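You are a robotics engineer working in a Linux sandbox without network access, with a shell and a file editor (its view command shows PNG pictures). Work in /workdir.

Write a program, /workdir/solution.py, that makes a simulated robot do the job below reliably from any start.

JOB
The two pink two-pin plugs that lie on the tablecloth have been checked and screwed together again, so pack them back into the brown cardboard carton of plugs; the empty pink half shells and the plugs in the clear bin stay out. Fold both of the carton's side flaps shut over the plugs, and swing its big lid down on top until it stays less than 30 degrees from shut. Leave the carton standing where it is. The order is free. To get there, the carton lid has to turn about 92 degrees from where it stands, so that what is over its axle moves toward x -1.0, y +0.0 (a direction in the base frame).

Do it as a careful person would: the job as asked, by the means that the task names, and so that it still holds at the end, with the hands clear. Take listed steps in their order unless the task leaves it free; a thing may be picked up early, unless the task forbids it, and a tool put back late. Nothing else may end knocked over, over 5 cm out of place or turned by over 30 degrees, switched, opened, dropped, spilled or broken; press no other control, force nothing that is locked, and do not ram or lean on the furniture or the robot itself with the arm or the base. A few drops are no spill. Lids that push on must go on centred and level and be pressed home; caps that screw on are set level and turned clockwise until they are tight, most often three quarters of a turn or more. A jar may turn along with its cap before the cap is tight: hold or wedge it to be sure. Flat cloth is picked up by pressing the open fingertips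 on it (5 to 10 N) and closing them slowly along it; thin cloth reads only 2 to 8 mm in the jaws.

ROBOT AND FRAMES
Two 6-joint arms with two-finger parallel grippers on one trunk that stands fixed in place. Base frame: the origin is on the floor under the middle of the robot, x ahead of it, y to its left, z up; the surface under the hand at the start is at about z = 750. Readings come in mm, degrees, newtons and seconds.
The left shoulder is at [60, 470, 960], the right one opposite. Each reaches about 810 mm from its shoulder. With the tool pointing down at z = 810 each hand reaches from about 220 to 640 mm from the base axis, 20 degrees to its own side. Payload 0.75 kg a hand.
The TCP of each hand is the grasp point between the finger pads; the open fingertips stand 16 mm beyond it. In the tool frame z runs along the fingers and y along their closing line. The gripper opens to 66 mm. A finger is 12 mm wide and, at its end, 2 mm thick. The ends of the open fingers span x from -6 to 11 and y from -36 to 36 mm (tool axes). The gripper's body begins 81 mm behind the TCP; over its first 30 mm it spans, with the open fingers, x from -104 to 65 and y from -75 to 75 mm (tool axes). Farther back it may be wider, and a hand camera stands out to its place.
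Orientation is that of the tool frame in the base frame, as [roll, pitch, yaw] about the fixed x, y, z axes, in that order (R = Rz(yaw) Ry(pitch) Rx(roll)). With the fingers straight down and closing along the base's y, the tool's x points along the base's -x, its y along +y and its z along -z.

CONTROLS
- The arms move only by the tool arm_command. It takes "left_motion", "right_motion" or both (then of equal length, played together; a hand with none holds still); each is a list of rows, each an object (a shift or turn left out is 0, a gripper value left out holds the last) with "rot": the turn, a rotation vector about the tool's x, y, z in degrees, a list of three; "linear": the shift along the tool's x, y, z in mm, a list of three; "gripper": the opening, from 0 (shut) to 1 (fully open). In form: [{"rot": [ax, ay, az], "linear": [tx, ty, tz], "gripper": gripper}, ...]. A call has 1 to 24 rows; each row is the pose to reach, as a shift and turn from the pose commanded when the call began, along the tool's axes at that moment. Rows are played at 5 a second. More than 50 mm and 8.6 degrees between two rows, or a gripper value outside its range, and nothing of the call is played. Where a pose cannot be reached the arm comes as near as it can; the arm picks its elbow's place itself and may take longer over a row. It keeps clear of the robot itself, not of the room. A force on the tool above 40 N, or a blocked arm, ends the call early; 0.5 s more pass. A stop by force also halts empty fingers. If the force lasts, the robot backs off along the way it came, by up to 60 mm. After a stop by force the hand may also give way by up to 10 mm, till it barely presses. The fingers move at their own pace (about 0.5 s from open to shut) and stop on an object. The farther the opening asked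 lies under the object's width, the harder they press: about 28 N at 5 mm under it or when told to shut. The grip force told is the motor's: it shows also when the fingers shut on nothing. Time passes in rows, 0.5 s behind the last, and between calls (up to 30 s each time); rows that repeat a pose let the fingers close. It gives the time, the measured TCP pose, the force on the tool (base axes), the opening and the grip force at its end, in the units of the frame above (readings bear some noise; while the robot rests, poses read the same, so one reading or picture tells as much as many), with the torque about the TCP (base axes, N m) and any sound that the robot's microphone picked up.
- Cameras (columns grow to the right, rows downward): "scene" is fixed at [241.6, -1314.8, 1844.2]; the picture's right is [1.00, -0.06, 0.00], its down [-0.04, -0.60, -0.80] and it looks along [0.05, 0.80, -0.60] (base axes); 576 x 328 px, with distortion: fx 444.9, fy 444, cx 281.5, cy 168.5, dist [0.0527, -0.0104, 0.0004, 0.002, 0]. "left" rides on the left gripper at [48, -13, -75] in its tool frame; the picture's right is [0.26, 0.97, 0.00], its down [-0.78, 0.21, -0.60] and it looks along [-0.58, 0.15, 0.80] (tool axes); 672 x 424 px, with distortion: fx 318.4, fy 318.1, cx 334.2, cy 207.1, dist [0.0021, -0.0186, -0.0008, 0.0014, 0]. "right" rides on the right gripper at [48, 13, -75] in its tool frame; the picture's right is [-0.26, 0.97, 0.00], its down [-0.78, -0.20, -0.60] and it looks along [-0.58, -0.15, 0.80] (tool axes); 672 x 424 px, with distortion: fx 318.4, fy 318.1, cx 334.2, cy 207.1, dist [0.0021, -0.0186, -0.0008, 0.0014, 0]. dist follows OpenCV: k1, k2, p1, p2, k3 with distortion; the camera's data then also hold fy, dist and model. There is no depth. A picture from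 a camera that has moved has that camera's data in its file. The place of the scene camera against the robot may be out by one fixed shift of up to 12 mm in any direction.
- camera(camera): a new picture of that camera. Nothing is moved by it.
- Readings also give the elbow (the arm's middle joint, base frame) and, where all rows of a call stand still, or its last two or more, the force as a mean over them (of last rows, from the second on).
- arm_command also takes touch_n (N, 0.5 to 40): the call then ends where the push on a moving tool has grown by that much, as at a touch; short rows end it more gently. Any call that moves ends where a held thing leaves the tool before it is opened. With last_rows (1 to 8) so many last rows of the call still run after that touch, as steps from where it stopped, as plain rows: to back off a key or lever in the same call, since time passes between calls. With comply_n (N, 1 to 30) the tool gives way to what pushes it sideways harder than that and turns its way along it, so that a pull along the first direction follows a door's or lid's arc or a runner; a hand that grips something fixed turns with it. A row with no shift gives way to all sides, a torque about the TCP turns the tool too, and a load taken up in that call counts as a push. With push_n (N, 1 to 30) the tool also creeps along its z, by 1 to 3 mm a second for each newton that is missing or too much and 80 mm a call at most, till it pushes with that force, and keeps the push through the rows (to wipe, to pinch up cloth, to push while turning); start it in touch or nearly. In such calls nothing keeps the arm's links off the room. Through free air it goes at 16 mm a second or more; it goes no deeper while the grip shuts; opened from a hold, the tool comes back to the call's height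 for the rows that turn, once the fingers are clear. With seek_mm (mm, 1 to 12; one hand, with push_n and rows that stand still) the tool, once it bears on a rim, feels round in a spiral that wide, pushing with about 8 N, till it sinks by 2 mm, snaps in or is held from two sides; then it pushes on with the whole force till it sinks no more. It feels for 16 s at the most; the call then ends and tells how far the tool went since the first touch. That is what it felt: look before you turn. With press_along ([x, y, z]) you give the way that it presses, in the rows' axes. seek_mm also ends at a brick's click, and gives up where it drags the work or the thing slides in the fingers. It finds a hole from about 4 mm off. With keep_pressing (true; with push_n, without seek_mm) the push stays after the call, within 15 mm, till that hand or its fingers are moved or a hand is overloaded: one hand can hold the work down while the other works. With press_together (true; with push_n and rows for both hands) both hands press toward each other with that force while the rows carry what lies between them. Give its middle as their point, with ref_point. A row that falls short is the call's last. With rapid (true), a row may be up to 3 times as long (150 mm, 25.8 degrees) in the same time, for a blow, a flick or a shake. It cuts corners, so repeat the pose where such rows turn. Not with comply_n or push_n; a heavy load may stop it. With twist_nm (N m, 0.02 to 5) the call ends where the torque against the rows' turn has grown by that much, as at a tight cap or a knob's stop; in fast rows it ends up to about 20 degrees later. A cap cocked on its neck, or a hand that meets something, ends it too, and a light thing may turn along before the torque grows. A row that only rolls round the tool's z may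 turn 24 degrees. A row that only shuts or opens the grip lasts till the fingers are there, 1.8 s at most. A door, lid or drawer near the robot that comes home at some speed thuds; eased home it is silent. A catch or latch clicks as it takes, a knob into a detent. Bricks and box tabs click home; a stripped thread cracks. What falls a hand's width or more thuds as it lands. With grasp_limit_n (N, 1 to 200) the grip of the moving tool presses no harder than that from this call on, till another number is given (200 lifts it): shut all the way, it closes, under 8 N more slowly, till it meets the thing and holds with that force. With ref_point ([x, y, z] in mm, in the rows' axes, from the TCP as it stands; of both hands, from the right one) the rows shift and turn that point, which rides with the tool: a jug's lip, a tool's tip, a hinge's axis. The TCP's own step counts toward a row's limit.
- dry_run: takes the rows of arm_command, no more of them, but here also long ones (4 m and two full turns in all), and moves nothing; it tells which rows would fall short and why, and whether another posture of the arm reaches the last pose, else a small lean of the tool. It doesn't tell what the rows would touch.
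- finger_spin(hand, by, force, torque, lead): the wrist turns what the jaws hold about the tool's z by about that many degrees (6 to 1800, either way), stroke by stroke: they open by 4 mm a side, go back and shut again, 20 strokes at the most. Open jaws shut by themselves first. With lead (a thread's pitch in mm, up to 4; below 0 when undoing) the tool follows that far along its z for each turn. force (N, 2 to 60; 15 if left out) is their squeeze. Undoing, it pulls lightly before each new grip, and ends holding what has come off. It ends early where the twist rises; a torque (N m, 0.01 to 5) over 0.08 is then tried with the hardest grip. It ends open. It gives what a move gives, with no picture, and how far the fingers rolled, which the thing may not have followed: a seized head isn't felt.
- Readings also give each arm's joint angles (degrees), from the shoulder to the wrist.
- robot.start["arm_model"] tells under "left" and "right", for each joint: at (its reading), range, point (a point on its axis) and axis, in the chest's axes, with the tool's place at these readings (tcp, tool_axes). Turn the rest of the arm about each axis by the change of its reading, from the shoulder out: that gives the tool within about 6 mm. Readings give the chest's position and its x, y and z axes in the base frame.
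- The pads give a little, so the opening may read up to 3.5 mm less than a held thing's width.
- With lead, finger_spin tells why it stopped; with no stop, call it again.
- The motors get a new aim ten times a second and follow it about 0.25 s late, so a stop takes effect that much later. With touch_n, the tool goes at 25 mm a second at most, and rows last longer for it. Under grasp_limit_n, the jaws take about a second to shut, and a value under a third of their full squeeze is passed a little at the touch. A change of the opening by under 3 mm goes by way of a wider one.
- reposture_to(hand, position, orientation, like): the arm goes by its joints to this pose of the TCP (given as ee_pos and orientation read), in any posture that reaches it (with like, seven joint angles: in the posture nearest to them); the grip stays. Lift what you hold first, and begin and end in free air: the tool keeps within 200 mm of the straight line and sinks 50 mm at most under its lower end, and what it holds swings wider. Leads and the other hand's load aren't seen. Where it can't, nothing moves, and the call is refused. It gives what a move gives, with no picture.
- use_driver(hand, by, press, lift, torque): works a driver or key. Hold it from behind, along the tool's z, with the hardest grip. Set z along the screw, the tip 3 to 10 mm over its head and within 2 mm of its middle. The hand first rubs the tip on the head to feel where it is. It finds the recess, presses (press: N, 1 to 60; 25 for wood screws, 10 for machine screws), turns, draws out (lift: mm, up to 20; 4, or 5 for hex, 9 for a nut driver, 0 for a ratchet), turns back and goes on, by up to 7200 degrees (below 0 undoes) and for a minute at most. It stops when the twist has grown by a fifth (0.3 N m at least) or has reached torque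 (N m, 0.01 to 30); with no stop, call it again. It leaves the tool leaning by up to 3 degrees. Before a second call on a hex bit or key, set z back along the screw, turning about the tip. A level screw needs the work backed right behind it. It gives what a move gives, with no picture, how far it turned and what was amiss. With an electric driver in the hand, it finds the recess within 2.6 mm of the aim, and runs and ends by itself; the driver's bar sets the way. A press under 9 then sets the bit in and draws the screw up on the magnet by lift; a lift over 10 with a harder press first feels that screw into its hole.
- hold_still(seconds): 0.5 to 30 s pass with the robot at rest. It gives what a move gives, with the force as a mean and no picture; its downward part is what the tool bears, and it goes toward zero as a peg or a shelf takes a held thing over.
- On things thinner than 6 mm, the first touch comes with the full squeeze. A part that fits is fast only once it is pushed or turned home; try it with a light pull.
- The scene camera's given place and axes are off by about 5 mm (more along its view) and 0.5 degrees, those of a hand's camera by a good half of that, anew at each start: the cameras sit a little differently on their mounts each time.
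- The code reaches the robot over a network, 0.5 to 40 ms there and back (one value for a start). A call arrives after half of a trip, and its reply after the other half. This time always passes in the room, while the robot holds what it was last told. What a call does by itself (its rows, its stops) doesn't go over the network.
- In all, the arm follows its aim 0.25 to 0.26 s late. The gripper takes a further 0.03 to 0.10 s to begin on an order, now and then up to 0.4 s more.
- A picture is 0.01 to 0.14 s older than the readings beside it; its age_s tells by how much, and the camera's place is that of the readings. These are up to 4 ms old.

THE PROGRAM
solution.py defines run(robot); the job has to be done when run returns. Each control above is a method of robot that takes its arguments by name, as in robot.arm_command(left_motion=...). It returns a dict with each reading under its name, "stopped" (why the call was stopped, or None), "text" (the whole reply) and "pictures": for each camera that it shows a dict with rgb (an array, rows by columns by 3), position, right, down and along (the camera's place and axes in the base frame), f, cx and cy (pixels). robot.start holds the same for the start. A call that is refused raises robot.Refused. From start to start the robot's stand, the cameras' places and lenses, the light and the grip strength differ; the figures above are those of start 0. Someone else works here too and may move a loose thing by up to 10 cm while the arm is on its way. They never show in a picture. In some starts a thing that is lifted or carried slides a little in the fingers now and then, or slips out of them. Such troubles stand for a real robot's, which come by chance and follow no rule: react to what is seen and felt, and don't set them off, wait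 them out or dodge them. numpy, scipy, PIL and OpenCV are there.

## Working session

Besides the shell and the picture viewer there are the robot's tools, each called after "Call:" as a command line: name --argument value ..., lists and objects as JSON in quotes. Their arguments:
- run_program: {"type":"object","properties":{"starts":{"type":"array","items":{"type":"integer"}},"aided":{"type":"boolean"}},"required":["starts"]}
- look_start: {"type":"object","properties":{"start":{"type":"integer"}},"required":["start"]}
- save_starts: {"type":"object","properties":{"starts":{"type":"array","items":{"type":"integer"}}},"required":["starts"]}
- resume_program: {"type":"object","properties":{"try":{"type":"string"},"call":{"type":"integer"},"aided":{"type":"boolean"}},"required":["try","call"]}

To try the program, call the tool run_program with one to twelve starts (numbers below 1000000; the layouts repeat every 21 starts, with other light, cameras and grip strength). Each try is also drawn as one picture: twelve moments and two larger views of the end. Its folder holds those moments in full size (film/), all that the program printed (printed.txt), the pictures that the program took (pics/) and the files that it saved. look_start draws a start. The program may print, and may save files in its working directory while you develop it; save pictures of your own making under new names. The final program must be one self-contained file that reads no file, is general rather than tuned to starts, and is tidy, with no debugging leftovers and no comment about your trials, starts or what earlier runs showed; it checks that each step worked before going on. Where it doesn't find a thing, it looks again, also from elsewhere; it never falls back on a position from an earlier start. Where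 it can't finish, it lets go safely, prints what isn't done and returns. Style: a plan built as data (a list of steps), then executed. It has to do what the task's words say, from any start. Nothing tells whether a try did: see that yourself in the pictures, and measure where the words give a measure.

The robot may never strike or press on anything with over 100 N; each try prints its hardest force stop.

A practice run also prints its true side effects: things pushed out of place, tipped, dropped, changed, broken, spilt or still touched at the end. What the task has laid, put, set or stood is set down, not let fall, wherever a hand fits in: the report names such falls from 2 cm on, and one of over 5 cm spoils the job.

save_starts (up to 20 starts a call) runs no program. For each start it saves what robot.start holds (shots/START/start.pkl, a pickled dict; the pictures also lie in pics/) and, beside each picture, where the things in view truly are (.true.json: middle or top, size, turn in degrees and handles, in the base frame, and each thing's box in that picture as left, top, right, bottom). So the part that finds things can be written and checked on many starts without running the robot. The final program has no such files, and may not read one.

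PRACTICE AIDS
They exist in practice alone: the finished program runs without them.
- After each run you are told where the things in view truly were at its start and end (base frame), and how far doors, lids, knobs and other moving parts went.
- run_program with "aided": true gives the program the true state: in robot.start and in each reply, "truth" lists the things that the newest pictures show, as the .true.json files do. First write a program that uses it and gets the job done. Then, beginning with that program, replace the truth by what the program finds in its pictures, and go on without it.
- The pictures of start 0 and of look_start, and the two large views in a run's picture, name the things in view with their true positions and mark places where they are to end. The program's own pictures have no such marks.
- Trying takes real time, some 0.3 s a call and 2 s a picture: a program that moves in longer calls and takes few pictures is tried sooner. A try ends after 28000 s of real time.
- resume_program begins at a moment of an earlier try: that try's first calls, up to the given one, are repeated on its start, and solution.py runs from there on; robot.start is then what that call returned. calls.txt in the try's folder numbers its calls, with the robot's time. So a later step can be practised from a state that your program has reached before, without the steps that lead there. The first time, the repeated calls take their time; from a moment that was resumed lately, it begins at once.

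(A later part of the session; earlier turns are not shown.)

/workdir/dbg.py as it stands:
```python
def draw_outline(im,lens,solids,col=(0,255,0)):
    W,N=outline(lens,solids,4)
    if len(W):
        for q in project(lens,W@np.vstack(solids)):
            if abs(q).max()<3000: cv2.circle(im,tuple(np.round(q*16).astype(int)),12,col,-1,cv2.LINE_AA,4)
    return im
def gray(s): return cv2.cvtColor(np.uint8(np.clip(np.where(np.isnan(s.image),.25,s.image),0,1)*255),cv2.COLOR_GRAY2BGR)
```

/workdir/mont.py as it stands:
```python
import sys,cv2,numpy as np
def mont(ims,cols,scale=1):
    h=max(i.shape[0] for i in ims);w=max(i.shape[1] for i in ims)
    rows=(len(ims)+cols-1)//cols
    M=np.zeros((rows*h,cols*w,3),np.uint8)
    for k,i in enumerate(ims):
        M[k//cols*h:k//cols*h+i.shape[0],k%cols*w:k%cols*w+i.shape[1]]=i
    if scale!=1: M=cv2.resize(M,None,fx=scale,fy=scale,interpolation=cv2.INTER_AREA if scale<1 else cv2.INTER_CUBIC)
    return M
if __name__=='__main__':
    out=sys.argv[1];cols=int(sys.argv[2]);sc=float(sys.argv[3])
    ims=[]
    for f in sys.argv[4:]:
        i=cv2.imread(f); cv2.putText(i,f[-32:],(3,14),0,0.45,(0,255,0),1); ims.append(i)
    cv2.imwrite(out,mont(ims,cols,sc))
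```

```bash
cd /workdir && ls && cat build.sh && cat rp.py && cat t12.py && wc -l src/*
```

```text
a1.py
build.sh
cal.pkl
col.py
core.py
dbg.py
e1.py
e2.py
e3.py
e4.py
e5.py
ed.py
fits.pkl
fits2.pkl
lib0.py
lst.py
mont.py
pics
rp.py
runs
sh.npy
shots
solution.py
src
start0
t1.py
t10.py
t11.py
t12.py
t2.py
t3.py
t4.py
t5.py
t6.py
t7.py
t8.py
t9.py
v
vis1.py
viz.py
x1.py
#!/bin/sh
cd /workdir; cat src/p[1-5]_*.py > core.py
if [ "$1" = final ]; then cp core.py solution.py; else cat core.py src/z_dev.py $1 > solution.py; fi
python3 -c "import solution" && wc -l core.py
"""replay helpers"""
import pickle,sys,glob
from mont import mont
exec(open('core.py').read()+open('dbg.py').read())
np.set_printoptions(precision=1,suppress=True,linewidth=200)
def Y0(s):
    s%=21
    return -50 if s in(0,3,6,9,12) else 0 if s in(1,4,7,10,13,15) else 50
def walk(run):
    log=pickle.load(open(run+'/log.pkl','rb'));st=log[0][2]
    arms={h:Arm(st,h) for h in('left','right')};B=Belief(arms,(400,0))
    for i,(name,kw,r) in enumerate(log):
        if isinstance(r,str): continue
        if name!='camera':
            for a in arms.values(): a.read(r)
        if 'state' in kw: B.state=kw['state']
        if 'angles' in kw: B.angles=kw['angles']
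        yield i,name,kw,r,arms,B
def pic(kw,r,arms):
    c=kw['camera']
    return Picture(r['pictures'][c],[] if c=='scene' else placed(inv(arms[c].mount),finger_solids(arms[c].gap)))
def yaw(T): return round(float(np.degrees(np.arctan2(T[1,0],T[0,0]))))
from rp import *
ims=[]
for run in sys.argv[1:]:
  s=int(run.split('start')[1].strip('/'))
  for i,name,kw,r,arms,B in walk(run):
    if 'found' in kw:
        p=pic(kw,r,arms);cam=B.camera(kw['camera'],p.reading);c=np.r_[kw['centre'][:2],B.state[2]]
        old=match_plug;out=[]
        def match_plug(s,n):
            r=old(s,n);out.append((np.round(r[1].pose[:2,3]-(0,Y0(s0)-222)).astype(int).tolist(),yaw(r[1].pose),np.round([m[0] for m in match_plug.all],2).tolist()));return r
        s0=s;find_plugs(p,cam,c,kw['span'],placed(B.carton,carton_solids(B.angles)));match_plug=old
        print(s,i,kw['span'],out)
  175 src/p1_geometry.py
  205 src/p2_vision.py
  150 src/p3_arm.py
  214 src/p4_job.py
  234 src/p5_steps.py
   66 src/z_dev.py
 1044 total
```

```bash
cd /workdir && cat src/p1_geometry.py src/p2_vision.py
```

```text
"""Pack the two loose plugs into their carton, fold its side flaps and shut its lid.

Units are mm and degrees, and a pose is a 4 x 4 matrix. The arms' readings are some degrees off, so
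the carton's outline serves as a gauge: each picture of it refines both the carton's place and the
errors of the camera and arm that took it.
"""
from collections import namedtuple
from functools import lru_cache
from itertools import product

import cv2
import numpy as np
from numpy.linalg import inv, norm
from scipy import ndimage
from scipy.spatial import ConvexHull
from scipy.spatial.transform import Rotation

TABLE = 750           # height of the cloth, roughly
TIP = 16              # fingertips beyond the TCP
OPEN = 66             # widest finger gap
ATTEMPTS = 4

# The carton's frame: origin under its middle, the lid's hinge on the +x side.
HALF_DEPTH, HALF_WIDTH, RIM = 56, 92.5, 92
LID_HINGE = np.array([58, 0, 92.3])
ROW_TOP = 53          # top of the plugs that lie along the front wall
NARROW, WIDE, LID = range(3)
FLAP_SIDE = {NARROW: -1, WIDE: 1}
FLAP_LENGTH = {NARROW: 43.6, WIDE: 51.6}
STANDING_OPEN = 105   # first guess at the angle of each hinge


class Mishap(Exception):
    """A step did not go as planned."""


# ---------------------------------------------------------------- geometry

def turn(x=0, y=0, z=0):
    """The pose that turns by a rotation vector."""
    pose = np.eye(4)
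    pose[:3, :3] = cv2.Rodrigues(np.radians([float(x), y, z]))[0]
    return pose


def shift(x=0, y=0, z=0):
    pose = np.eye(4)
    pose[:3, 3] = x, y, z
    return pose


def nudge(six):
    """The pose of a rotation vector followed by a shift."""
    return shift(*six[3:6]) @ turn(*six[:3])


def twist(pose):
    """The inverse of nudge."""
    return np.r_[Rotation.from_matrix(pose[:3, :3]).as_rotvec(degrees=True), pose[:3, 3]]


def upright(x, y, z, yaw):
    return shift(x, y, z) @ turn(z=yaw)


def from_axes(axes, place):
    return shift(*place) @ turn(*Rotation.from_matrix(np.transpose(axes)).as_rotvec(degrees=True))


def apply(pose, points):
    return np.asarray(points, float) @ pose[:3, :3].T + pose[:3, 3]


def placed(pose, solids):
    return [apply(pose, solid) for solid in solids]


def apart(first, second):
    """Distance and angle between two poses."""
    six = twist(inv(first) @ second)
    return norm(six[3:]), norm(six[:3])


def fingertips(point, yaw=0, ahead=0, aside=0):
    """The tool pose with the fingertips at a point, pointing down and leaning toward +x and +y."""
    return shift(*point) @ turn(x=aside) @ turn(y=-ahead) @ turn(z=yaw) @ turn(y=180) @ shift(z=-TIP)


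def slopes(function, at, step=0.02):
    """The Jacobian of a function, by differences."""
    value = function(at)
    return np.stack([(function(at + step * unit) - value) / step for unit in np.eye(len(at))], 1)


# ---------------------------------------------------------------- shapes, as lists of convex solids

def block(xs, ys, zs):
    return np.array(list(product(xs, ys, zs)), float)


def finger_solids(gap):
    finger = np.vstack([block((-6, 11), (0, 2), (TIP,)), block((-26, 27), (3, 27), (-42,)),
                        block((-32, 32), (3, 29), (-66,))])
    return [(finger + (0, gap / 2, 0)) * (1, side, 1) for side in (-1, 1)]


HAND_BODY = [block((-27, 27), (-75, 75), (-81, -110)), block((-113, 0), (-27, 27), (-100, -148)),
             block((27, 68), (-25, 25), (-76, -100)), block((-40, 40), (-45, 45), (-66, -230))]


def on_lid(angle, along, y, under=0):
    """A point of the lid, given by its distance from the hinge and its depth under the top."""
    return apply(shift(*LID_HINGE) @ turn(y=angle), (-along, y, -under))


def carton_parts(angles):
    """The carton's flat panels: those of each hinged part, and last those of the box."""
    parts = []
    for flap, front_corner in ((NARROW, -44.5), (WIDE, -49.5)):
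        side, length = FLAP_SIDE[flap], FLAP_LENGTH[flap]
        panel = [(-50.5, 0, 0), (52.7, 0, 0), (48, -side * length, 0), (front_corner, -side * length, 0)]
        parts.append([apply(shift(0, side * HALF_WIDTH, RIM) @ turn(x=-side * angles[flap]), panel)])
    top = [(-1.5, -90, 0), (-1.5, 90.5, 0), (108, 92, 0), (108, -26, 0), (82, -90, 0)]
    lips = [[(108, 91.5, 0), (108, -26, 0), (107, -26, 20), (107, 91.5, 20)],
            [(108, -26, 0), (82, -90, 0), (80.5, -90, 27.5), (106, -26, 27.5)]]
    parts.append([apply(shift(*LID_HINGE) @ turn(y=angles[LID]), np.multiply(panel, (-1, 1, -1)))
                  for panel in [top] + lips])
    floor = np.array([(-1, -1, 0), (1, -1, 0), (1, 1, 0), (-1, 1, 0)]) * (HALF_DEPTH, HALF_WIDTH, 0.0)
    rim = floor + (0, 0, RIM)
    parts.append([floor] + [np.array([floor[i - 1], floor[i], rim[i], rim[i - 1]]) for i in range(4)])
    return parts


def carton_solids(angles):
    return [panel for part in carton_parts(angles) for panel in part]


# A plug's frame: origin under the middle of its body, the pins toward +x.
Lie = namedtuple("Lie", "solids width height")
Plug = namedtuple("Plug", "pose lie")
PLUG_BODY = [np.vstack([block((x,), (-half, half), (0, 16)) for x, half in sections])
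             for sections in ([(-21.5, 11), (-12, 8.3)], [(-12, 8.3), (-3, 13.7), (21.5, 13.7)])]
FLAT = Lie(PLUG_BODY, 28, 16)
ON_EDGE = Lie(placed(shift(0, 8, 13.7) @ turn(x=90), PLUG_BODY), 16, 28)


def plug_bulk(plug):
    """The box around a plug with its pins."""
    return apply(plug.pose, block((-21.5, 37.5), (-plug.lie.width / 2, plug.lie.width / 2), (0, plug.lie.height)))


def panel_points(panels):
    """Points on flat convex panels, densest along their edges."""
    points = []
    for panel in panels:
        edge = np.vstack([np.linspace(a, b, int(norm(b - a) / 6) + 2) for a, b in zip(panel, np.roll(panel, 1, 0))])
        points += [edge] + [(edge + (panel.mean(0) - edge) * share)[::3] for share in (0.3, 0.6)]
    return np.vstack(points)


def box_points(corners):
    return panel_points([corners[[0, 2, 6, 4]], corners[[1, 3, 7, 5]]])


@lru_cache(None)
def hand_hulls(gap):
    return [ConvexHull(solid).equations for solid in finger_solids(gap) + HAND_BODY]


def room(tool, hulls, points):
    """How far the nearest of the points is from the hulls that ride with the tool."""
    local = apply(inv(tool), points).T
    return min((hull[:, :3] @ local + hull[:, 3:]).max(0).min() for hull in hulls)


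# ---------------------------------------------------------------- vision

# An image in which the wanted thing is bright and hidden pixels are NaN, and the 3 x 4 matrix that projects into it.
Sight = namedtuple("Sight", "image lens")
Fit = namedtuple("Fit", "values information share count")


def project(lens, points):
    pixels = points @ lens[:, :3].T + lens[:, 3]
    return pixels[..., :2] / np.maximum(pixels[..., 2:], 4)


def sample(image, pixels):
    pixels = np.clip(pixels, -9, 9999).astype(np.float32)
    return cv2.remap(image, pixels, None, cv2.INTER_LINEAR, borderValue=np.nan)


def disc(size):
    return cv2.getStructuringElement(cv2.MORPH_ELLIPSE, (size, size))


def silhouette(lens, solids, shape):
    mask = np.zeros(shape, np.uint8)
    for solid in solids:
        cv2.fillConvexPoly(mask, cv2.convexHull(np.round(project(lens, solid) * 8).astype(np.int32)), 1, shift=3)
    return mask


class Picture:
    """A picture freed of distortion, with its colours taken against the grey of the cloth."""

    def __init__(self, data, hiding=()):
        self.reading = from_axes([data["right"], data["down"], data["along"]], data["position"])
        self.matrix = np.array([[data["f"], 0, data["cx"]], [0, data.get("fy", data["f"]), data["cy"]], [0, 0, 1]])
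        height, width = data["rgb"].shape[:2]
        source, _ = cv2.initUndistortRectifyMap(self.matrix, np.array(data.get("dist", np.zeros(5)), float), None,
                                                self.matrix, (width, height), cv2.CV_32FC2)
        rgb = cv2.remap(data["rgb"].astype(np.float32), source, None, cv2.INTER_LINEAR,
                        borderMode=cv2.BORDER_REPLICATE)
        hidden = cv2.dilate(silhouette(self.lens(np.eye(4)), hiding, (height, width)), disc(25)) > 0
        self.hidden = hidden | (source < 0).any(2) | (source > (width - 1, height - 1)).any(2)
        red, self.green, blue = cv2.split(cv2.GaussianBlur(rgb, (0, 0), 0.6) + 8)
        redness, yellowness = np.log(red / self.green), np.log(self.green / blue)
        grey = ~self.hidden & (yellowness <= np.percentile(yellowness[~self.hidden], 45))
        self.redness = redness - np.median(redness[grey])
        self.yellowness = yellowness - np.median(yellowness[grey])

    def lens(self, camera):
        return self.matrix @ inv(camera)[:3]

    def sight(self, image, camera):
        return Sight(np.where(self.hidden, np.nan, image).astype(np.float32), self.lens(camera))

    def muted(self):
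        """1 for colours as dull as cardboard, 0 for a vivid yellow or orange."""
        return np.clip((1 - self.yellowness - np.maximum(self.redness - 0.3, 0)) / 0.28, 0, 1)

    def card_area(self, camera):
        return self.sight(np.clip((self.yellowness - 0.12) / 0.14, 0, 1) * self.muted(), camera)

    def card_edges(self, camera):
        """Like card_area, but linear in the light, so that a blurred edge stays in its place."""
        return self.sight(self.green * (1 - np.exp(-self.yellowness)) / 100 * self.muted(), camera)

    def pale_from_above(self, camera, centre, span, hiding):
        """A map, at 1 mm a pixel, of the pale patches that are broader than the cloth's pattern."""
        lens = self.lens(camera)
        light = self.sight(np.log(self.green) + self.redness, camera).image
        light[cv2.dilate(silhouette(lens, hiding, light.shape), disc(5)) > 0] = np.nan
        steps = np.arange(-span, span)
        light = sample(light, project(lens, np.dstack(np.meshgrid(steps, steps, [0])) + centre))
        hidden = np.isnan(light)
        light[hidden] = 0 if hidden.all() else np.median(light[~hidden])
        light = cv2.morphologyEx(light, cv2.MORPH_OPEN, disc(9))
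        cloth = cv2.medianBlur(np.clip(light * 40, 0, 255).astype(np.uint8), 85) / 40
        to_map = inv(lens @ shift(*(centre - (span, span, 0)))[:, [0, 1, 3]])
        return Sight(np.where(hidden, np.nan, light - cloth).astype(np.float32), 100 * to_map @ lens)


def outline(lens, solids, spacing):
    """Points along the solids' silhouette, as weights on their corners, and the outward normals there."""
    pixels = project(lens, np.vstack(solids))
    corner = np.eye(len(pixels))
    weights, normals, hulls, first = [], [], [], 0
    for solid in solids:
        ring = cv2.convexHull(pixels[first:first + len(solid)].astype(np.float32), returnPoints=False).ravel() + first
        first += len(solid)
        sides = pixels[np.roll(ring, -1)] - pixels[ring]
        lengths = norm(sides, axis=1) + 1e-9
        outward = sides[:, ::-1] * (1, -1) / lengths[:, None]
        hulls.append((outward, (outward * pixels[ring]).sum(1)))
        for a, b, normal, length in zip(ring, np.roll(ring, -1), outward, lengths):
            count = min(round(length / spacing), 80)
            share = (np.arange(count)[:, None] + 0.5) / max(count, 1)
            weights.append((1 - share) * corner[a] + share * corner[b])
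            normals.append(np.tile(normal, (count, 1)))
    weights, normals = np.vstack(weights), np.vstack(normals)

    def covered(offset):
        points = weights @ pixels + offset * normals
        return np.any([(points @ outward.T < levels).all(1) for outward, levels in hulls], 0)

    keep = covered(-2.5) & ~covered(1) & ~covered(2.5)
    return weights[keep], normals[keep]


def sweep(sight, shapes, centre, span, step, yaws):
    """The most contrast that the shapes' outlines show, standing upright near a centre, and the pose that gives it."""
    scale = np.ptp(project(sight.lens, centre + block((0, 1), (0, 1), (0,))), axis=0).max()
    margin = float(np.clip(step * scale, 2, 14))
    image = cv2.GaussianBlur(sight.image, (2 * int(margin / 2) + 1,) * 2, margin / 2)
    steps = np.arange(-(span // step), span // step + 1) * step
    offsets = block(steps, steps, (0,))
    best = (-np.inf, None)
    for yaw in yaws:
        scores = np.zeros(len(offsets))
        for shape in shapes:
            solids = placed(upright(*centre, yaw), shape)
            weights, normals = outline(sight.lens, solids, 1.5 * margin)
            if len(weights):
                pixels = project(sight.lens, weights @ np.vstack(solids) + offsets[:, None])
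                contrast = sample(image, pixels - margin * normals) - sample(image, pixels + margin * normals)
                scores += np.nan_to_num(contrast).mean(1) / len(shapes)
        if scores.max() > best[0]:
            best = (scores.max(), upright(*(centre + offsets[scores.argmax()]), yaw))
    return best


def nearest_edges(image, points, normals, reach):
    """How far along each normal the image steps down from bright to dark, and by how much."""
    along = np.arange(-reach - 3, reach + 3.1, 0.5)
    pixels = points[:, None] + along[:, None] * normals[:, None]
    across = normals[:, None, ::-1] * (1.5, -1.5)
    profile = np.mean([sample(image, pixels + side * across) for side in (-1, 0, 1)], 0)
    drop = np.nan_to_num(-6 * ndimage.gaussian_filter1d(profile, 2.4, axis=1, order=1, truncate=2.5))
    peak = np.clip((drop * np.exp(-0.5 * (along / reach) ** 2) * (abs(along) <= reach)).argmax(1), 1, len(along) - 2)
    before, at, after = [drop[np.arange(len(points)), peak + i] for i in (-1, 0, 1)]
    return along[peak] + 0.25 * np.clip((before - after) / np.minimum(before - 2 * at + after, -1e-6), -2, 2), at


def fit_outline(sight, model, spread, reaches, faintest):
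    """The model's values that lay its outline on the image's edges, and the share of the outline that they meet."""
    spread = np.array(spread, float)
    values = np.zeros(len(spread))
    for reach in reaches:
        weights, normals = outline(sight.lens, model(values), 4)

        def pixels(trial):
            return project(sight.lens, weights @ np.vstack(model(trial)))

        seen = np.isfinite(sample(sight.image, pixels(values)[None])[0]) if len(weights) else []
        if sum(seen) < 12:
            return Fit(values, None, 0, 0)
        weights, normals = weights[seen], normals[seen]
        offsets, strength = nearest_edges(sight.image, pixels(values), normals, reach)
        jacobian = slopes(lambda trial: (pixels(trial) * normals).sum(1), values)
        trust = np.clip(strength / faintest - 0.5, 0, 1)
        change = np.zeros(len(spread))
        for _ in range(6):
            weight = trust / (1 + ((offsets - jacobian @ change) / (0.3 * reach)) ** 2) / max(1.5, reach / 2) ** 2
            information = jacobian.T @ (jacobian * weight[:, None])
            change = np.linalg.solve(information + np.diag(spread ** -2),
                                     jacobian.T @ (weight * offsets) - values / spread ** 2)
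        values = values + change
    met = (trust > 0.5) & (abs(offsets - jacobian @ change) < 1.5)
    return Fit(values, information, met.mean(), met.sum())


def scan_hinge(sight, carton, angles, hinge):
    """The least angle of one hinged part that explains the cardboard in the picture."""
    evidence = np.nan_to_num(sight.image - 0.5)
    trials = np.arange(0, 140, 3.0)
    scores = []
    for angle in trials:
        solids = placed(carton, carton_solids(np.where(np.arange(3) == hinge, angle, angles)))
        scores.append((silhouette(sight.lens, solids, evidence.shape) * evidence).sum())
    return trials[np.argmax(np.array(scores) - trials)]


def match_plug(sight, near):
    """How well a plug explains a pale patch, and that plug. Its sides may be lit or dark; its top is always lit."""
    matches = []
    for (lie, doubt), half in product(((FLAT, 0), (ON_EDGE, 0.04)), (0, 180)):
        shapes = lie.solids, [solid[solid[:, 2] > lie.height / 2] for solid in lie.solids]
        _, rough = sweep(sight, shapes, near, 18, 3, range(half, half + 180, 12))
        yaw = np.degrees(np.arctan2(rough[1, 0], rough[0, 0]))
        contrast, pose = sweep(sight, shapes, rough[:3, 3], 5, 1, yaw + np.arange(-8, 9, 2))
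        matches.append((contrast - doubt, Plug(pose, lie)))
    match_plug.all = matches
    return max(matches, key=lambda match: match[0])


def find_plugs(picture, camera, centre, span, hiding):
    """What looks like a plug on the cloth around a centre, each with how well it matches."""
    pale, lens = picture.pale_from_above(camera, centre + (0, 0, FLAT.height), span, hiding)
    patches = cv2.morphologyEx((pale > 0.35).astype(np.uint8), cv2.MORPH_OPEN, disc(13))
    count, labels, stats, middles = cv2.connectedComponentsWithStats(patches)
    found = []
    for label in range(1, count):
        if 400 < stats[label, cv2.CC_STAT_AREA] < 4000:
            level = float(np.percentile(pale[labels == label], 70))
            found.append(match_plug(Sight(np.clip(pale / level, 0, 1), lens), centre + (*(middles[label] - span), 0)))
    return found
```

```bash
cd /workdir && cat src/p3_arm.py src/p4_job.py
```

```text
# ---------------------------------------------------------------- the arms

DEAD_BAND = np.array([0.2, 0.85, 0.47, 0.15, 0.2, 0.2])   # how far friction leaves each joint behind its aim
SAG = np.array([0, -0.2, 0.08, 0, 0, 0])                  # and where the middle of that band lies


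class Arm:
    """One arm. Its joints here: azimuth, shoulder lift, elbow bend, forearm roll, wrist bend, hand roll."""

    def __init__(self, start, name):
        self.name = name
        self.side = 1 if name == "left" else -1
        model, chest = start["arm_model"][name], from_axes(start["chest axes"], start["chest position"])
        self.used = [i for i, axis in enumerate(model["axis"]) if norm(axis) > 0.5]
        _, self.shoulder, elbow, _, wrist, _ = apply(chest, model["point"])[self.used]
        tool = chest @ from_axes(model["tool_axes"], model["tcp"])
        self.links = norm(elbow - self.shoulder), norm(wrist - elbow), norm(tool[:3, 3] - wrist)
        joints = self.inverse(tool)
        axes = slopes(lambda trial: twist(self.forward(trial) @ inv(self.forward(joints)))[:3], joints)
        self.signs = np.sign((axes.T * (np.array(model["axis"])[self.used] @ chest[:3, :3].T)).sum(1))
        self.zeros = joints - self.signs * np.array(model["at"])[self.used]
        ends = self.zeros + self.signs * np.array(model["range"])[self.used].T
        self.lowest = np.maximum(ends.min(0) + 4, (-180, -180, 12, -120, 15, -180))
        self.highest = np.minimum(ends.max(0) - 4, (180, 180, 140, 120, 180, 180))
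        self.read(start)
        self.aim = self.joints
        data = start["pictures"][name]
        self.mount = inv(self.forward(self.joints)) @ from_axes([data["right"], data["down"], data["along"]],
                                                                data["position"])
        self.held = self.taken_from = None

    def read(self, reply):
        self.joints = self.zeros + self.signs * np.array(reply[self.name + "_joint angles"])[self.used]
        self.gap = reply[self.name + "_finger_gap"]
        self.upward_force = reply[self.name + "_force"][2]

    def forward(self, joints):
        azimuth, lift, bend, roll, wrist, spin = joints
        upper, fore, hand = self.links
        return (upright(*self.shoulder, azimuth) @ turn(y=-lift) @ shift(upper) @ turn(y=bend) @ shift(fore)
                @ turn(x=roll) @ turn(y=wrist) @ turn(x=spin) @ shift(hand) @ turn(y=90))

    def inverse(self, tool):
        """The joints for a tool pose; the elbow is straight where the pose is too far."""
        upper, fore, hand = self.links
        x, y, z = apply(tool, (0, 0, -hand)) - self.shoulder
        bend = np.arccos(np.clip((x * x + y * y + z * z - upper ** 2 - fore ** 2) / (2 * upper * fore), -1, 1))
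        lift = np.arctan2(z, np.hypot(x, y)) + np.arctan2(fore * np.sin(bend), upper + fore * np.cos(bend))
        azimuth, lift, bend = np.degrees([np.arctan2(y, x), lift, bend])
        rest = turn(y=lift - bend) @ turn(z=-azimuth) @ tool @ turn(y=-90)
        wrist = np.arctan2(rest[1, 0], -rest[2, 0]), np.arccos(rest[0, 0]), np.arctan2(rest[0, 1], rest[0, 2])
        return np.r_[azimuth, lift, bend, np.degrees(wrist)]

    def allows(self, joints):
        return bool(np.all((joints >= self.lowest) & (joints <= self.highest)))

    def aims_along(self, path):
        """Aims that lead the joints along a path in spite of their friction."""
        aims, before, lead = [], self.joints, np.clip(self.aim - self.joints + SAG, -DEAD_BAND, DEAD_BAND)
        for joints in path:
            lead = np.where(abs(joints - before) > 0.02, np.sign(joints - before) * DEAD_BAND, lead)
            aims.append(joints + lead - SAG)
            before = joints
        return aims

    def between(self, start, end, step):
        """Joint places from start (left out) to end, the tool going at most one step or 6 degrees at a time."""
        marks = [self.forward(joints) for joints in np.linspace(start, end, 5)]
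        distance, angle = np.max([apart(*pair) for pair in zip(marks, marks[1:])], 0) * 4
        return list(np.linspace(start, end, int(max(distance / step, angle / 6)) + 2)[1:])


# ---------------------------------------------------------------- what is believed about carton and cameras

class Belief:
    """A Kalman filter over the carton's pose, each camera's misplacement and each arm's joint offsets."""
    CARTON = slice(0, 4)
    MOUNT = {"scene": slice(4, 10), "left": slice(10, 16), "right": slice(16, 22)}
    OFFSETS = {"left": slice(22, 28), "right": slice(28, 34)}
    WOBBLE = np.diag([0.2] * 3 + [0.9] * 3) ** 2
    PUSHED = np.diag([100, 100, 0, 20] + [0] * 30) ** 2

    def __init__(self, arms, middle):
        self.arms = arms
        self.state = np.r_[middle[:2], TABLE, np.zeros(31)]
        self.covariance = np.diag([300, 300, 3, 20] + [0.6] * 3 + [9] * 3 + ([0.3] * 3 + [2.5, 2.5, 4.5]) * 2
                                  + [1, 0.7, 0.7, 2.5, 2, 3.5] * 2) ** 2
        self.angles = np.full(3, float(STANDING_OPEN))

    @property
    def carton(self):
        return upright(*self.state[self.CARTON])

    def offsets(self, arm):
        return self.state[self.OFFSETS[arm.name]]

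    def camera(self, name, reading, state=None):
        """Where a camera truly is, given its reading."""
        state = self.state if state is None else state
        if name in self.arms:
            arm = self.arms[name]
            reading = arm.forward(arm.joints + state[self.OFFSETS[name]]) @ inv(arm.forward(arm.joints)) @ reading
        return reading @ nudge(state[self.MOUNT[name]])

    def weigh(self, name, reading, seen, noise, covariance):
        """State, covariance and surprise after a camera has seen the carton at a pose in its own frame."""
        def miss(trial):
            return twist(inv(self.camera(name, reading, trial)) @ upright(*trial[self.CARTON]) @ inv(seen))

        state = self.state
        for _ in range(4):
            jacobian = slopes(miss, state)
            error = jacobian @ (state - self.state) - miss(state)
            sharpness = inv(jacobian @ covariance @ jacobian.T + noise + self.WOBBLE)
            gain = covariance @ jacobian.T @ sharpness
            state = self.state + gain @ error
        return state, covariance - gain @ jacobian @ covariance, error @ sharpness @ error

    def see(self, name, picture, span, worked=None, learn=True):
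        """Look for the carton in a picture. Returns "still", "moved", or None if it is not made out."""
        camera = self.camera(name, picture.reading)
        area, angles = picture.card_area(camera), self.angles.copy()
        *place, yaw = self.state[self.CARTON]
        if worked is not None:
            angles[worked] = scan_hinge(area, self.carton, angles, worked)
        _, rough = sweep(area, [carton_solids(angles)], np.array(place), span, 10, yaw + np.arange(-30, 31, 7.5))

        def in_view(values):
            return nudge(values) @ inv(camera) @ rough

        spread = np.array([6, 6, 6, 30, 30, 30] + [6 if hinge == worked else 2.5 for hinge in range(3)])
        fit = fit_outline(picture.card_edges(camera),
                          lambda values: placed(camera @ in_view(values), carton_solids(angles + values[6:])),
                          spread, (12, 9, 7, 5, 4, 3, 3) if name in self.arms else (5, 4, 3, 3), 0.03)
        self.last = fit, camera @ in_view(fit.values), angles + fit.values[6:]
        if fit.share < 0.65 or fit.count < 60:
            return None
        noise = inv(fit.information / 2 + np.diag(spread ** -2.0))[:6, :6]
        still, moved = [self.weigh(name, picture.reading, in_view(fit.values), noise, self.covariance + extra)
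                        for extra in (0, self.PUSHED)]
        self.surprise = still[2], moved[2]
        if moved[2] > 35:
            return None
        has_moved = still[2] - moved[2] > 20
        if learn or has_moved:
            self.state, self.covariance, _ = moved if has_moved else still
            self.angles = angles + fit.values[6:]
        return "moved" if has_moved else "still"


# ---------------------------------------------------------------- moving and looking

# Ways to look at the carton: distance, then yaw, lean ahead and lean inward of the hand.
CLOSE_VIEWS = [(300, 45, 0, 5), (300, 105, -15, 32), (250, 110, 32, -12), (250, -15, 32, 0), (250, -15, -15, 32),
               (250, -15, 32, 32), (340, 65, 5, 20), (380, 45, 15, 20)]
WATCH_VIEWS = [(430, 60, 5, 12), (430, 45, 15, 20), (380, 45, 0, 5), (480, 60, 15, 25)]
Option = namedtuple("Option", "cost arm poses gap")


class Job:
    """The robot, and what it knows about the things on the table."""

    def __init__(self, robot):
        self.robot = robot
        self.arms = {name: Arm(robot.start, name) for name in ("right", "left")}
        self.belief = Belief(self.arms, (400, 0))
        self.loose = []        # plugs seen on the cloth
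        self.packed = []       # plugs set down in the carton, in its frame
        self.slipped = 0       # plugs that left the fingers above the carton

    def other(self, arm):
        return self.arms["left" if arm.name == "right" else "right"]

    def tool(self, arm):
        return arm.forward(arm.joints + self.belief.offsets(arm))

    def joints_for(self, arm, tool):
        return arm.inverse(tool) - self.belief.offsets(arm)

    def obstacles(self, parts=slice(None), plugs=None):
        """Points on the carton's parts and on the plugs."""
        carton = self.belief.carton
        points = [apply(carton, panel_points(part)) for part in carton_parts(self.belief.angles)[parts]]
        points += [apply(carton, box_points(plug_bulk(plug))) for plug in self.packed]
        return np.vstack(points + [box_points(plug_bulk(plug)) for plug in (self.loose if plugs is None else plugs)])

    def hulls(self, arm, gap):
        return hand_hulls(round(gap)) + ([ConvexHull(plug_bulk(arm.held)).equations] if arm.held else [])

    def choose(self, options, obstacles, enough=12):
        """The option within reach that best weighs its cost against the room that it leaves around the hand."""
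        best, best_score = None, -np.inf
        for option in sorted(options, key=lambda option: option.cost):
            if enough - option.cost <= best_score:
                break
            joints = [self.joints_for(option.arm, pose) for pose in option.poses]
            if all(map(option.arm.allows, joints)):
                hulls = self.hulls(option.arm, option.gap)
                free = min(room(pose, hulls, obstacles) for pose in option.poses)
                stretch = max(0, 25 - min(each[2] for each in joints))
                score = min(free, enough) - option.cost - 0.15 * stretch
                if free > 0 and score > best_score:
                    best, best_score = option, score
        if best is None:
            raise Mishap("there is no way within reach that leaves room for the hand")
        return best

    def command(self, arm, rows, aim):
        """Play rows that end at an aim. Returns why the arm did not get there, or None."""
        reply = self.robot.arm_command(**{arm.name + "_motion": rows})
        for each in self.arms.values():
            each.read(reply)
        arm.aim = aim
        if reply["stopped"] or apart(arm.forward(arm.joints), arm.forward(aim))[0] > 45:
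            arm.aim = arm.joints
            return reply["stopped"] or "it fell short"
        return None

    def play(self, arm, aims):
        """Send the arm through these aims, and make sure that it followed and still has its load."""
        steps = [arm.aim]
        for aim in aims + aims[-1:]:
            steps += arm.between(steps[-1], aim, 42)
        for first in range(1, len(steps), 24):
            part = steps[first:first + 24]
            rows = [twist(inv(arm.forward(arm.aim)) @ arm.forward(aim)).tolist() for aim in part]
            halt = self.command(arm, [{"rot": row[:3], "linear": row[3:]} for row in rows], part[-1])
            if arm.held and halt:
                self.grip(arm, 0)
            if arm.held and arm.gap < arm.held.lie.width / 2:
                arm.held = None
                x, y, _ = apply(inv(self.belief.carton), self.tool(arm)[:3, 3])
                self.slipped += abs(x) < HALF_DEPTH + 50 and abs(y) < HALF_WIDTH + 50
                raise Mishap("the plug slipped out of the fingers")
            if halt:
                raise Mishap(f"the {arm.name} arm was halted: {halt}")

    def grip(self, arm, gap):
        """Move the fingers; a stop by force halts them and relieves the hand, so they are then told once more."""
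        for _ in range(2):
            if not self.command(arm, [{"gripper": gap / OPEN}] * 2, arm.aim):
                return

    def line(self, arm, poses, step):
        """Move the tool straight from pose to pose."""
        path, before = [], self.tool(arm)
        for pose in poses:
            change = twist(inv(before) @ pose)
            count = int(max(norm(change[3:]) / step, norm(change[:3]) / 5)) + 1
            path += [self.joints_for(arm, before @ nudge(change * (i + 1) / count)) for i in range(count)]
            before = pose
        self.play(arm, arm.aims_along(path))

    def settle(self, arm, pose):
        """Take out what friction has left of the way to a pose."""
        joints = self.joints_for(arm, pose)
        for _ in range(2):
            if apart(self.tool(arm), pose)[0] > 1.5:
                error = joints - arm.joints
                lead = np.sign(error) * np.maximum(DEAD_BAND, np.sign(error) * (arm.aim - arm.joints + SAG))
                self.play(arm, [np.where(abs(error) > 0.08, joints + lead - SAG, arm.aim)])

    def travel(self, arm, pose):
        """Swing the arm to a pose, lifting it at either end as far as it takes to clear everything."""
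        goal = self.joints_for(arm, pose)
        obstacles, hulls = self.obstacles(), self.hulls(arm, arm.gap)
        ends = np.array([self.tool(arm)[:3, 3], pose[:3, 3]])

        def free(joints):
            tool = arm.forward(joints + self.belief.offsets(arm))
            near_an_end = max(0, 25 - norm(ends - tool[:3, 3], axis=1).min() / 2)
            return min(room(tool, hulls, obstacles), tool[2, 3] - self.belief.carton[2, 3] - 45) + near_an_end

        def lifted(joints, angle):
            return np.minimum(joints + angle * np.array([0, 1, 0, 0, 1, 0]), np.maximum(arm.highest, joints))

        best, most = None, -15
        for first, last in sorted(product((0, 5, 10, 15, 22), repeat=2), key=sum):
            corners = [arm.joints, lifted(arm.joints, first), lifted(goal, last), goal]
            legs = [(start, end) for start, end in zip(corners, corners[1:]) if np.any(start != end)]
            least = min(free(joints) for start, end in legs for joints in arm.between(start, end, 20))
            if least > most:
                best, most = legs, least
            if most > 22:
                break
        if best is None:
            raise Mishap(f"there is no clear way for the {arm.name} hand")
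        for start, end in best:
            self.play(arm, arm.aims_along(arm.between(start, end, 30)))
        arm.aim = arm.aim + (arm.joints - goal) / 2      # rows are relative, so a steady miss is an error of the aim

    def viewpoints(self, arm, target, views, above_middle=0.07):
        """The tool poses within reach from which the hand's camera has these views of a target."""
        poses = []
        for distance, yaw, ahead, inward in views:
            tool = fingertips((0, 0, 0), -arm.side * yaw, ahead, -arm.side * inward)
            poses.append(shift(*(target - apply(tool @ arm.mount, (0, -above_middle * distance, distance)))) @ tool)
        return [pose for pose in poses if arm.allows(self.joints_for(arm, pose))]

    def carton_viewpoints(self, arm, views):
        return self.viewpoints(arm, apply(self.belief.carton, (0, 0, RIM - 12)), views)

    def rest(self, arm):
        """Put the arm out of the other's way, where its camera watches the carton."""
        poses = self.carton_viewpoints(arm, WATCH_VIEWS) + [fingertips((300, arm.side * 300, TABLE + 270))]
        if apart(self.tool(arm), poses[0])[0] > 40:
            self.travel(arm, poses[0])
        if not arm.held and arm.gap < OPEN - 4:
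            self.grip(arm, OPEN)

    def visit(self, arm, pose):
        self.rest(self.other(arm))
        if max(apart(self.tool(arm), pose)) > 6:
            self.travel(arm, pose)

    def picture(self, name):
        data = self.robot.camera(camera=name)["pictures"][name]
        if name not in self.arms:
            return Picture(data)
        arm = self.arms[name]
        return Picture(data, placed(inv(arm.mount), finger_solids(arm.gap) + ([plug_bulk(arm.held)] if arm.held else [])))

    def see_carton(self, name, span=130, **how):
        return self.belief.see(name, self.picture(name), span, **how)

    def study_carton(self, arm, views, times=1, worked=None):
        """Look at the carton from one place after another until it has been made out so many times."""
        seen = 0
        for view in views:
            for pose in self.carton_viewpoints(arm, [view]):
                self.visit(arm, pose)
                seen += self.see_carton(arm.name, worked=worked) is not None
                if seen == times:
                    return
        if not seen:
            raise Mishap(f"the {arm.name} camera cannot make out the carton")

    def approach(self, plan):
        """Go to the first pose of the option that plan() picks, and plan anew if the carton was moved meanwhile."""
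        for _ in range(ATTEMPTS):
            option = plan()
            self.rest(self.other(option.arm))
            if not option.arm.held and option.arm.gap > 2:
                self.grip(option.arm, 0)
            self.travel(option.arm, option.poses[0])
            if (self.see_carton(self.other(option.arm).name, learn=False)
                    or self.see_carton("scene", learn=False)) != "moved":
                return option
        raise Mishap("the carton does not stay in its place")

    def see_plugs(self, arm, centre, span, least):
        """The plugs within the arms' reach that the hand's camera shows on the cloth, nearest to the centre first."""
        picture, carton = self.picture(arm.name), self.belief.carton
        centre = np.r_[centre[:2], carton[2, 3]]
        found = find_plugs(picture, self.belief.camera(arm.name, picture.reading), centre, span,
                           placed(carton, carton_solids(self.belief.angles)))
        self.last_found = found
        plugs = [plug for contrast, plug in found if contrast > least and self.within_reach(plug.pose[:3, 3])]
        return sorted(plugs, key=lambda plug: norm(plug.pose[:3, 3] - centre))

    def within_reach(self, point):
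        return any(norm((point - arm.shoulder)[:2]) < sum(arm.links[:2]) + 25 for arm in self.arms.values())
```

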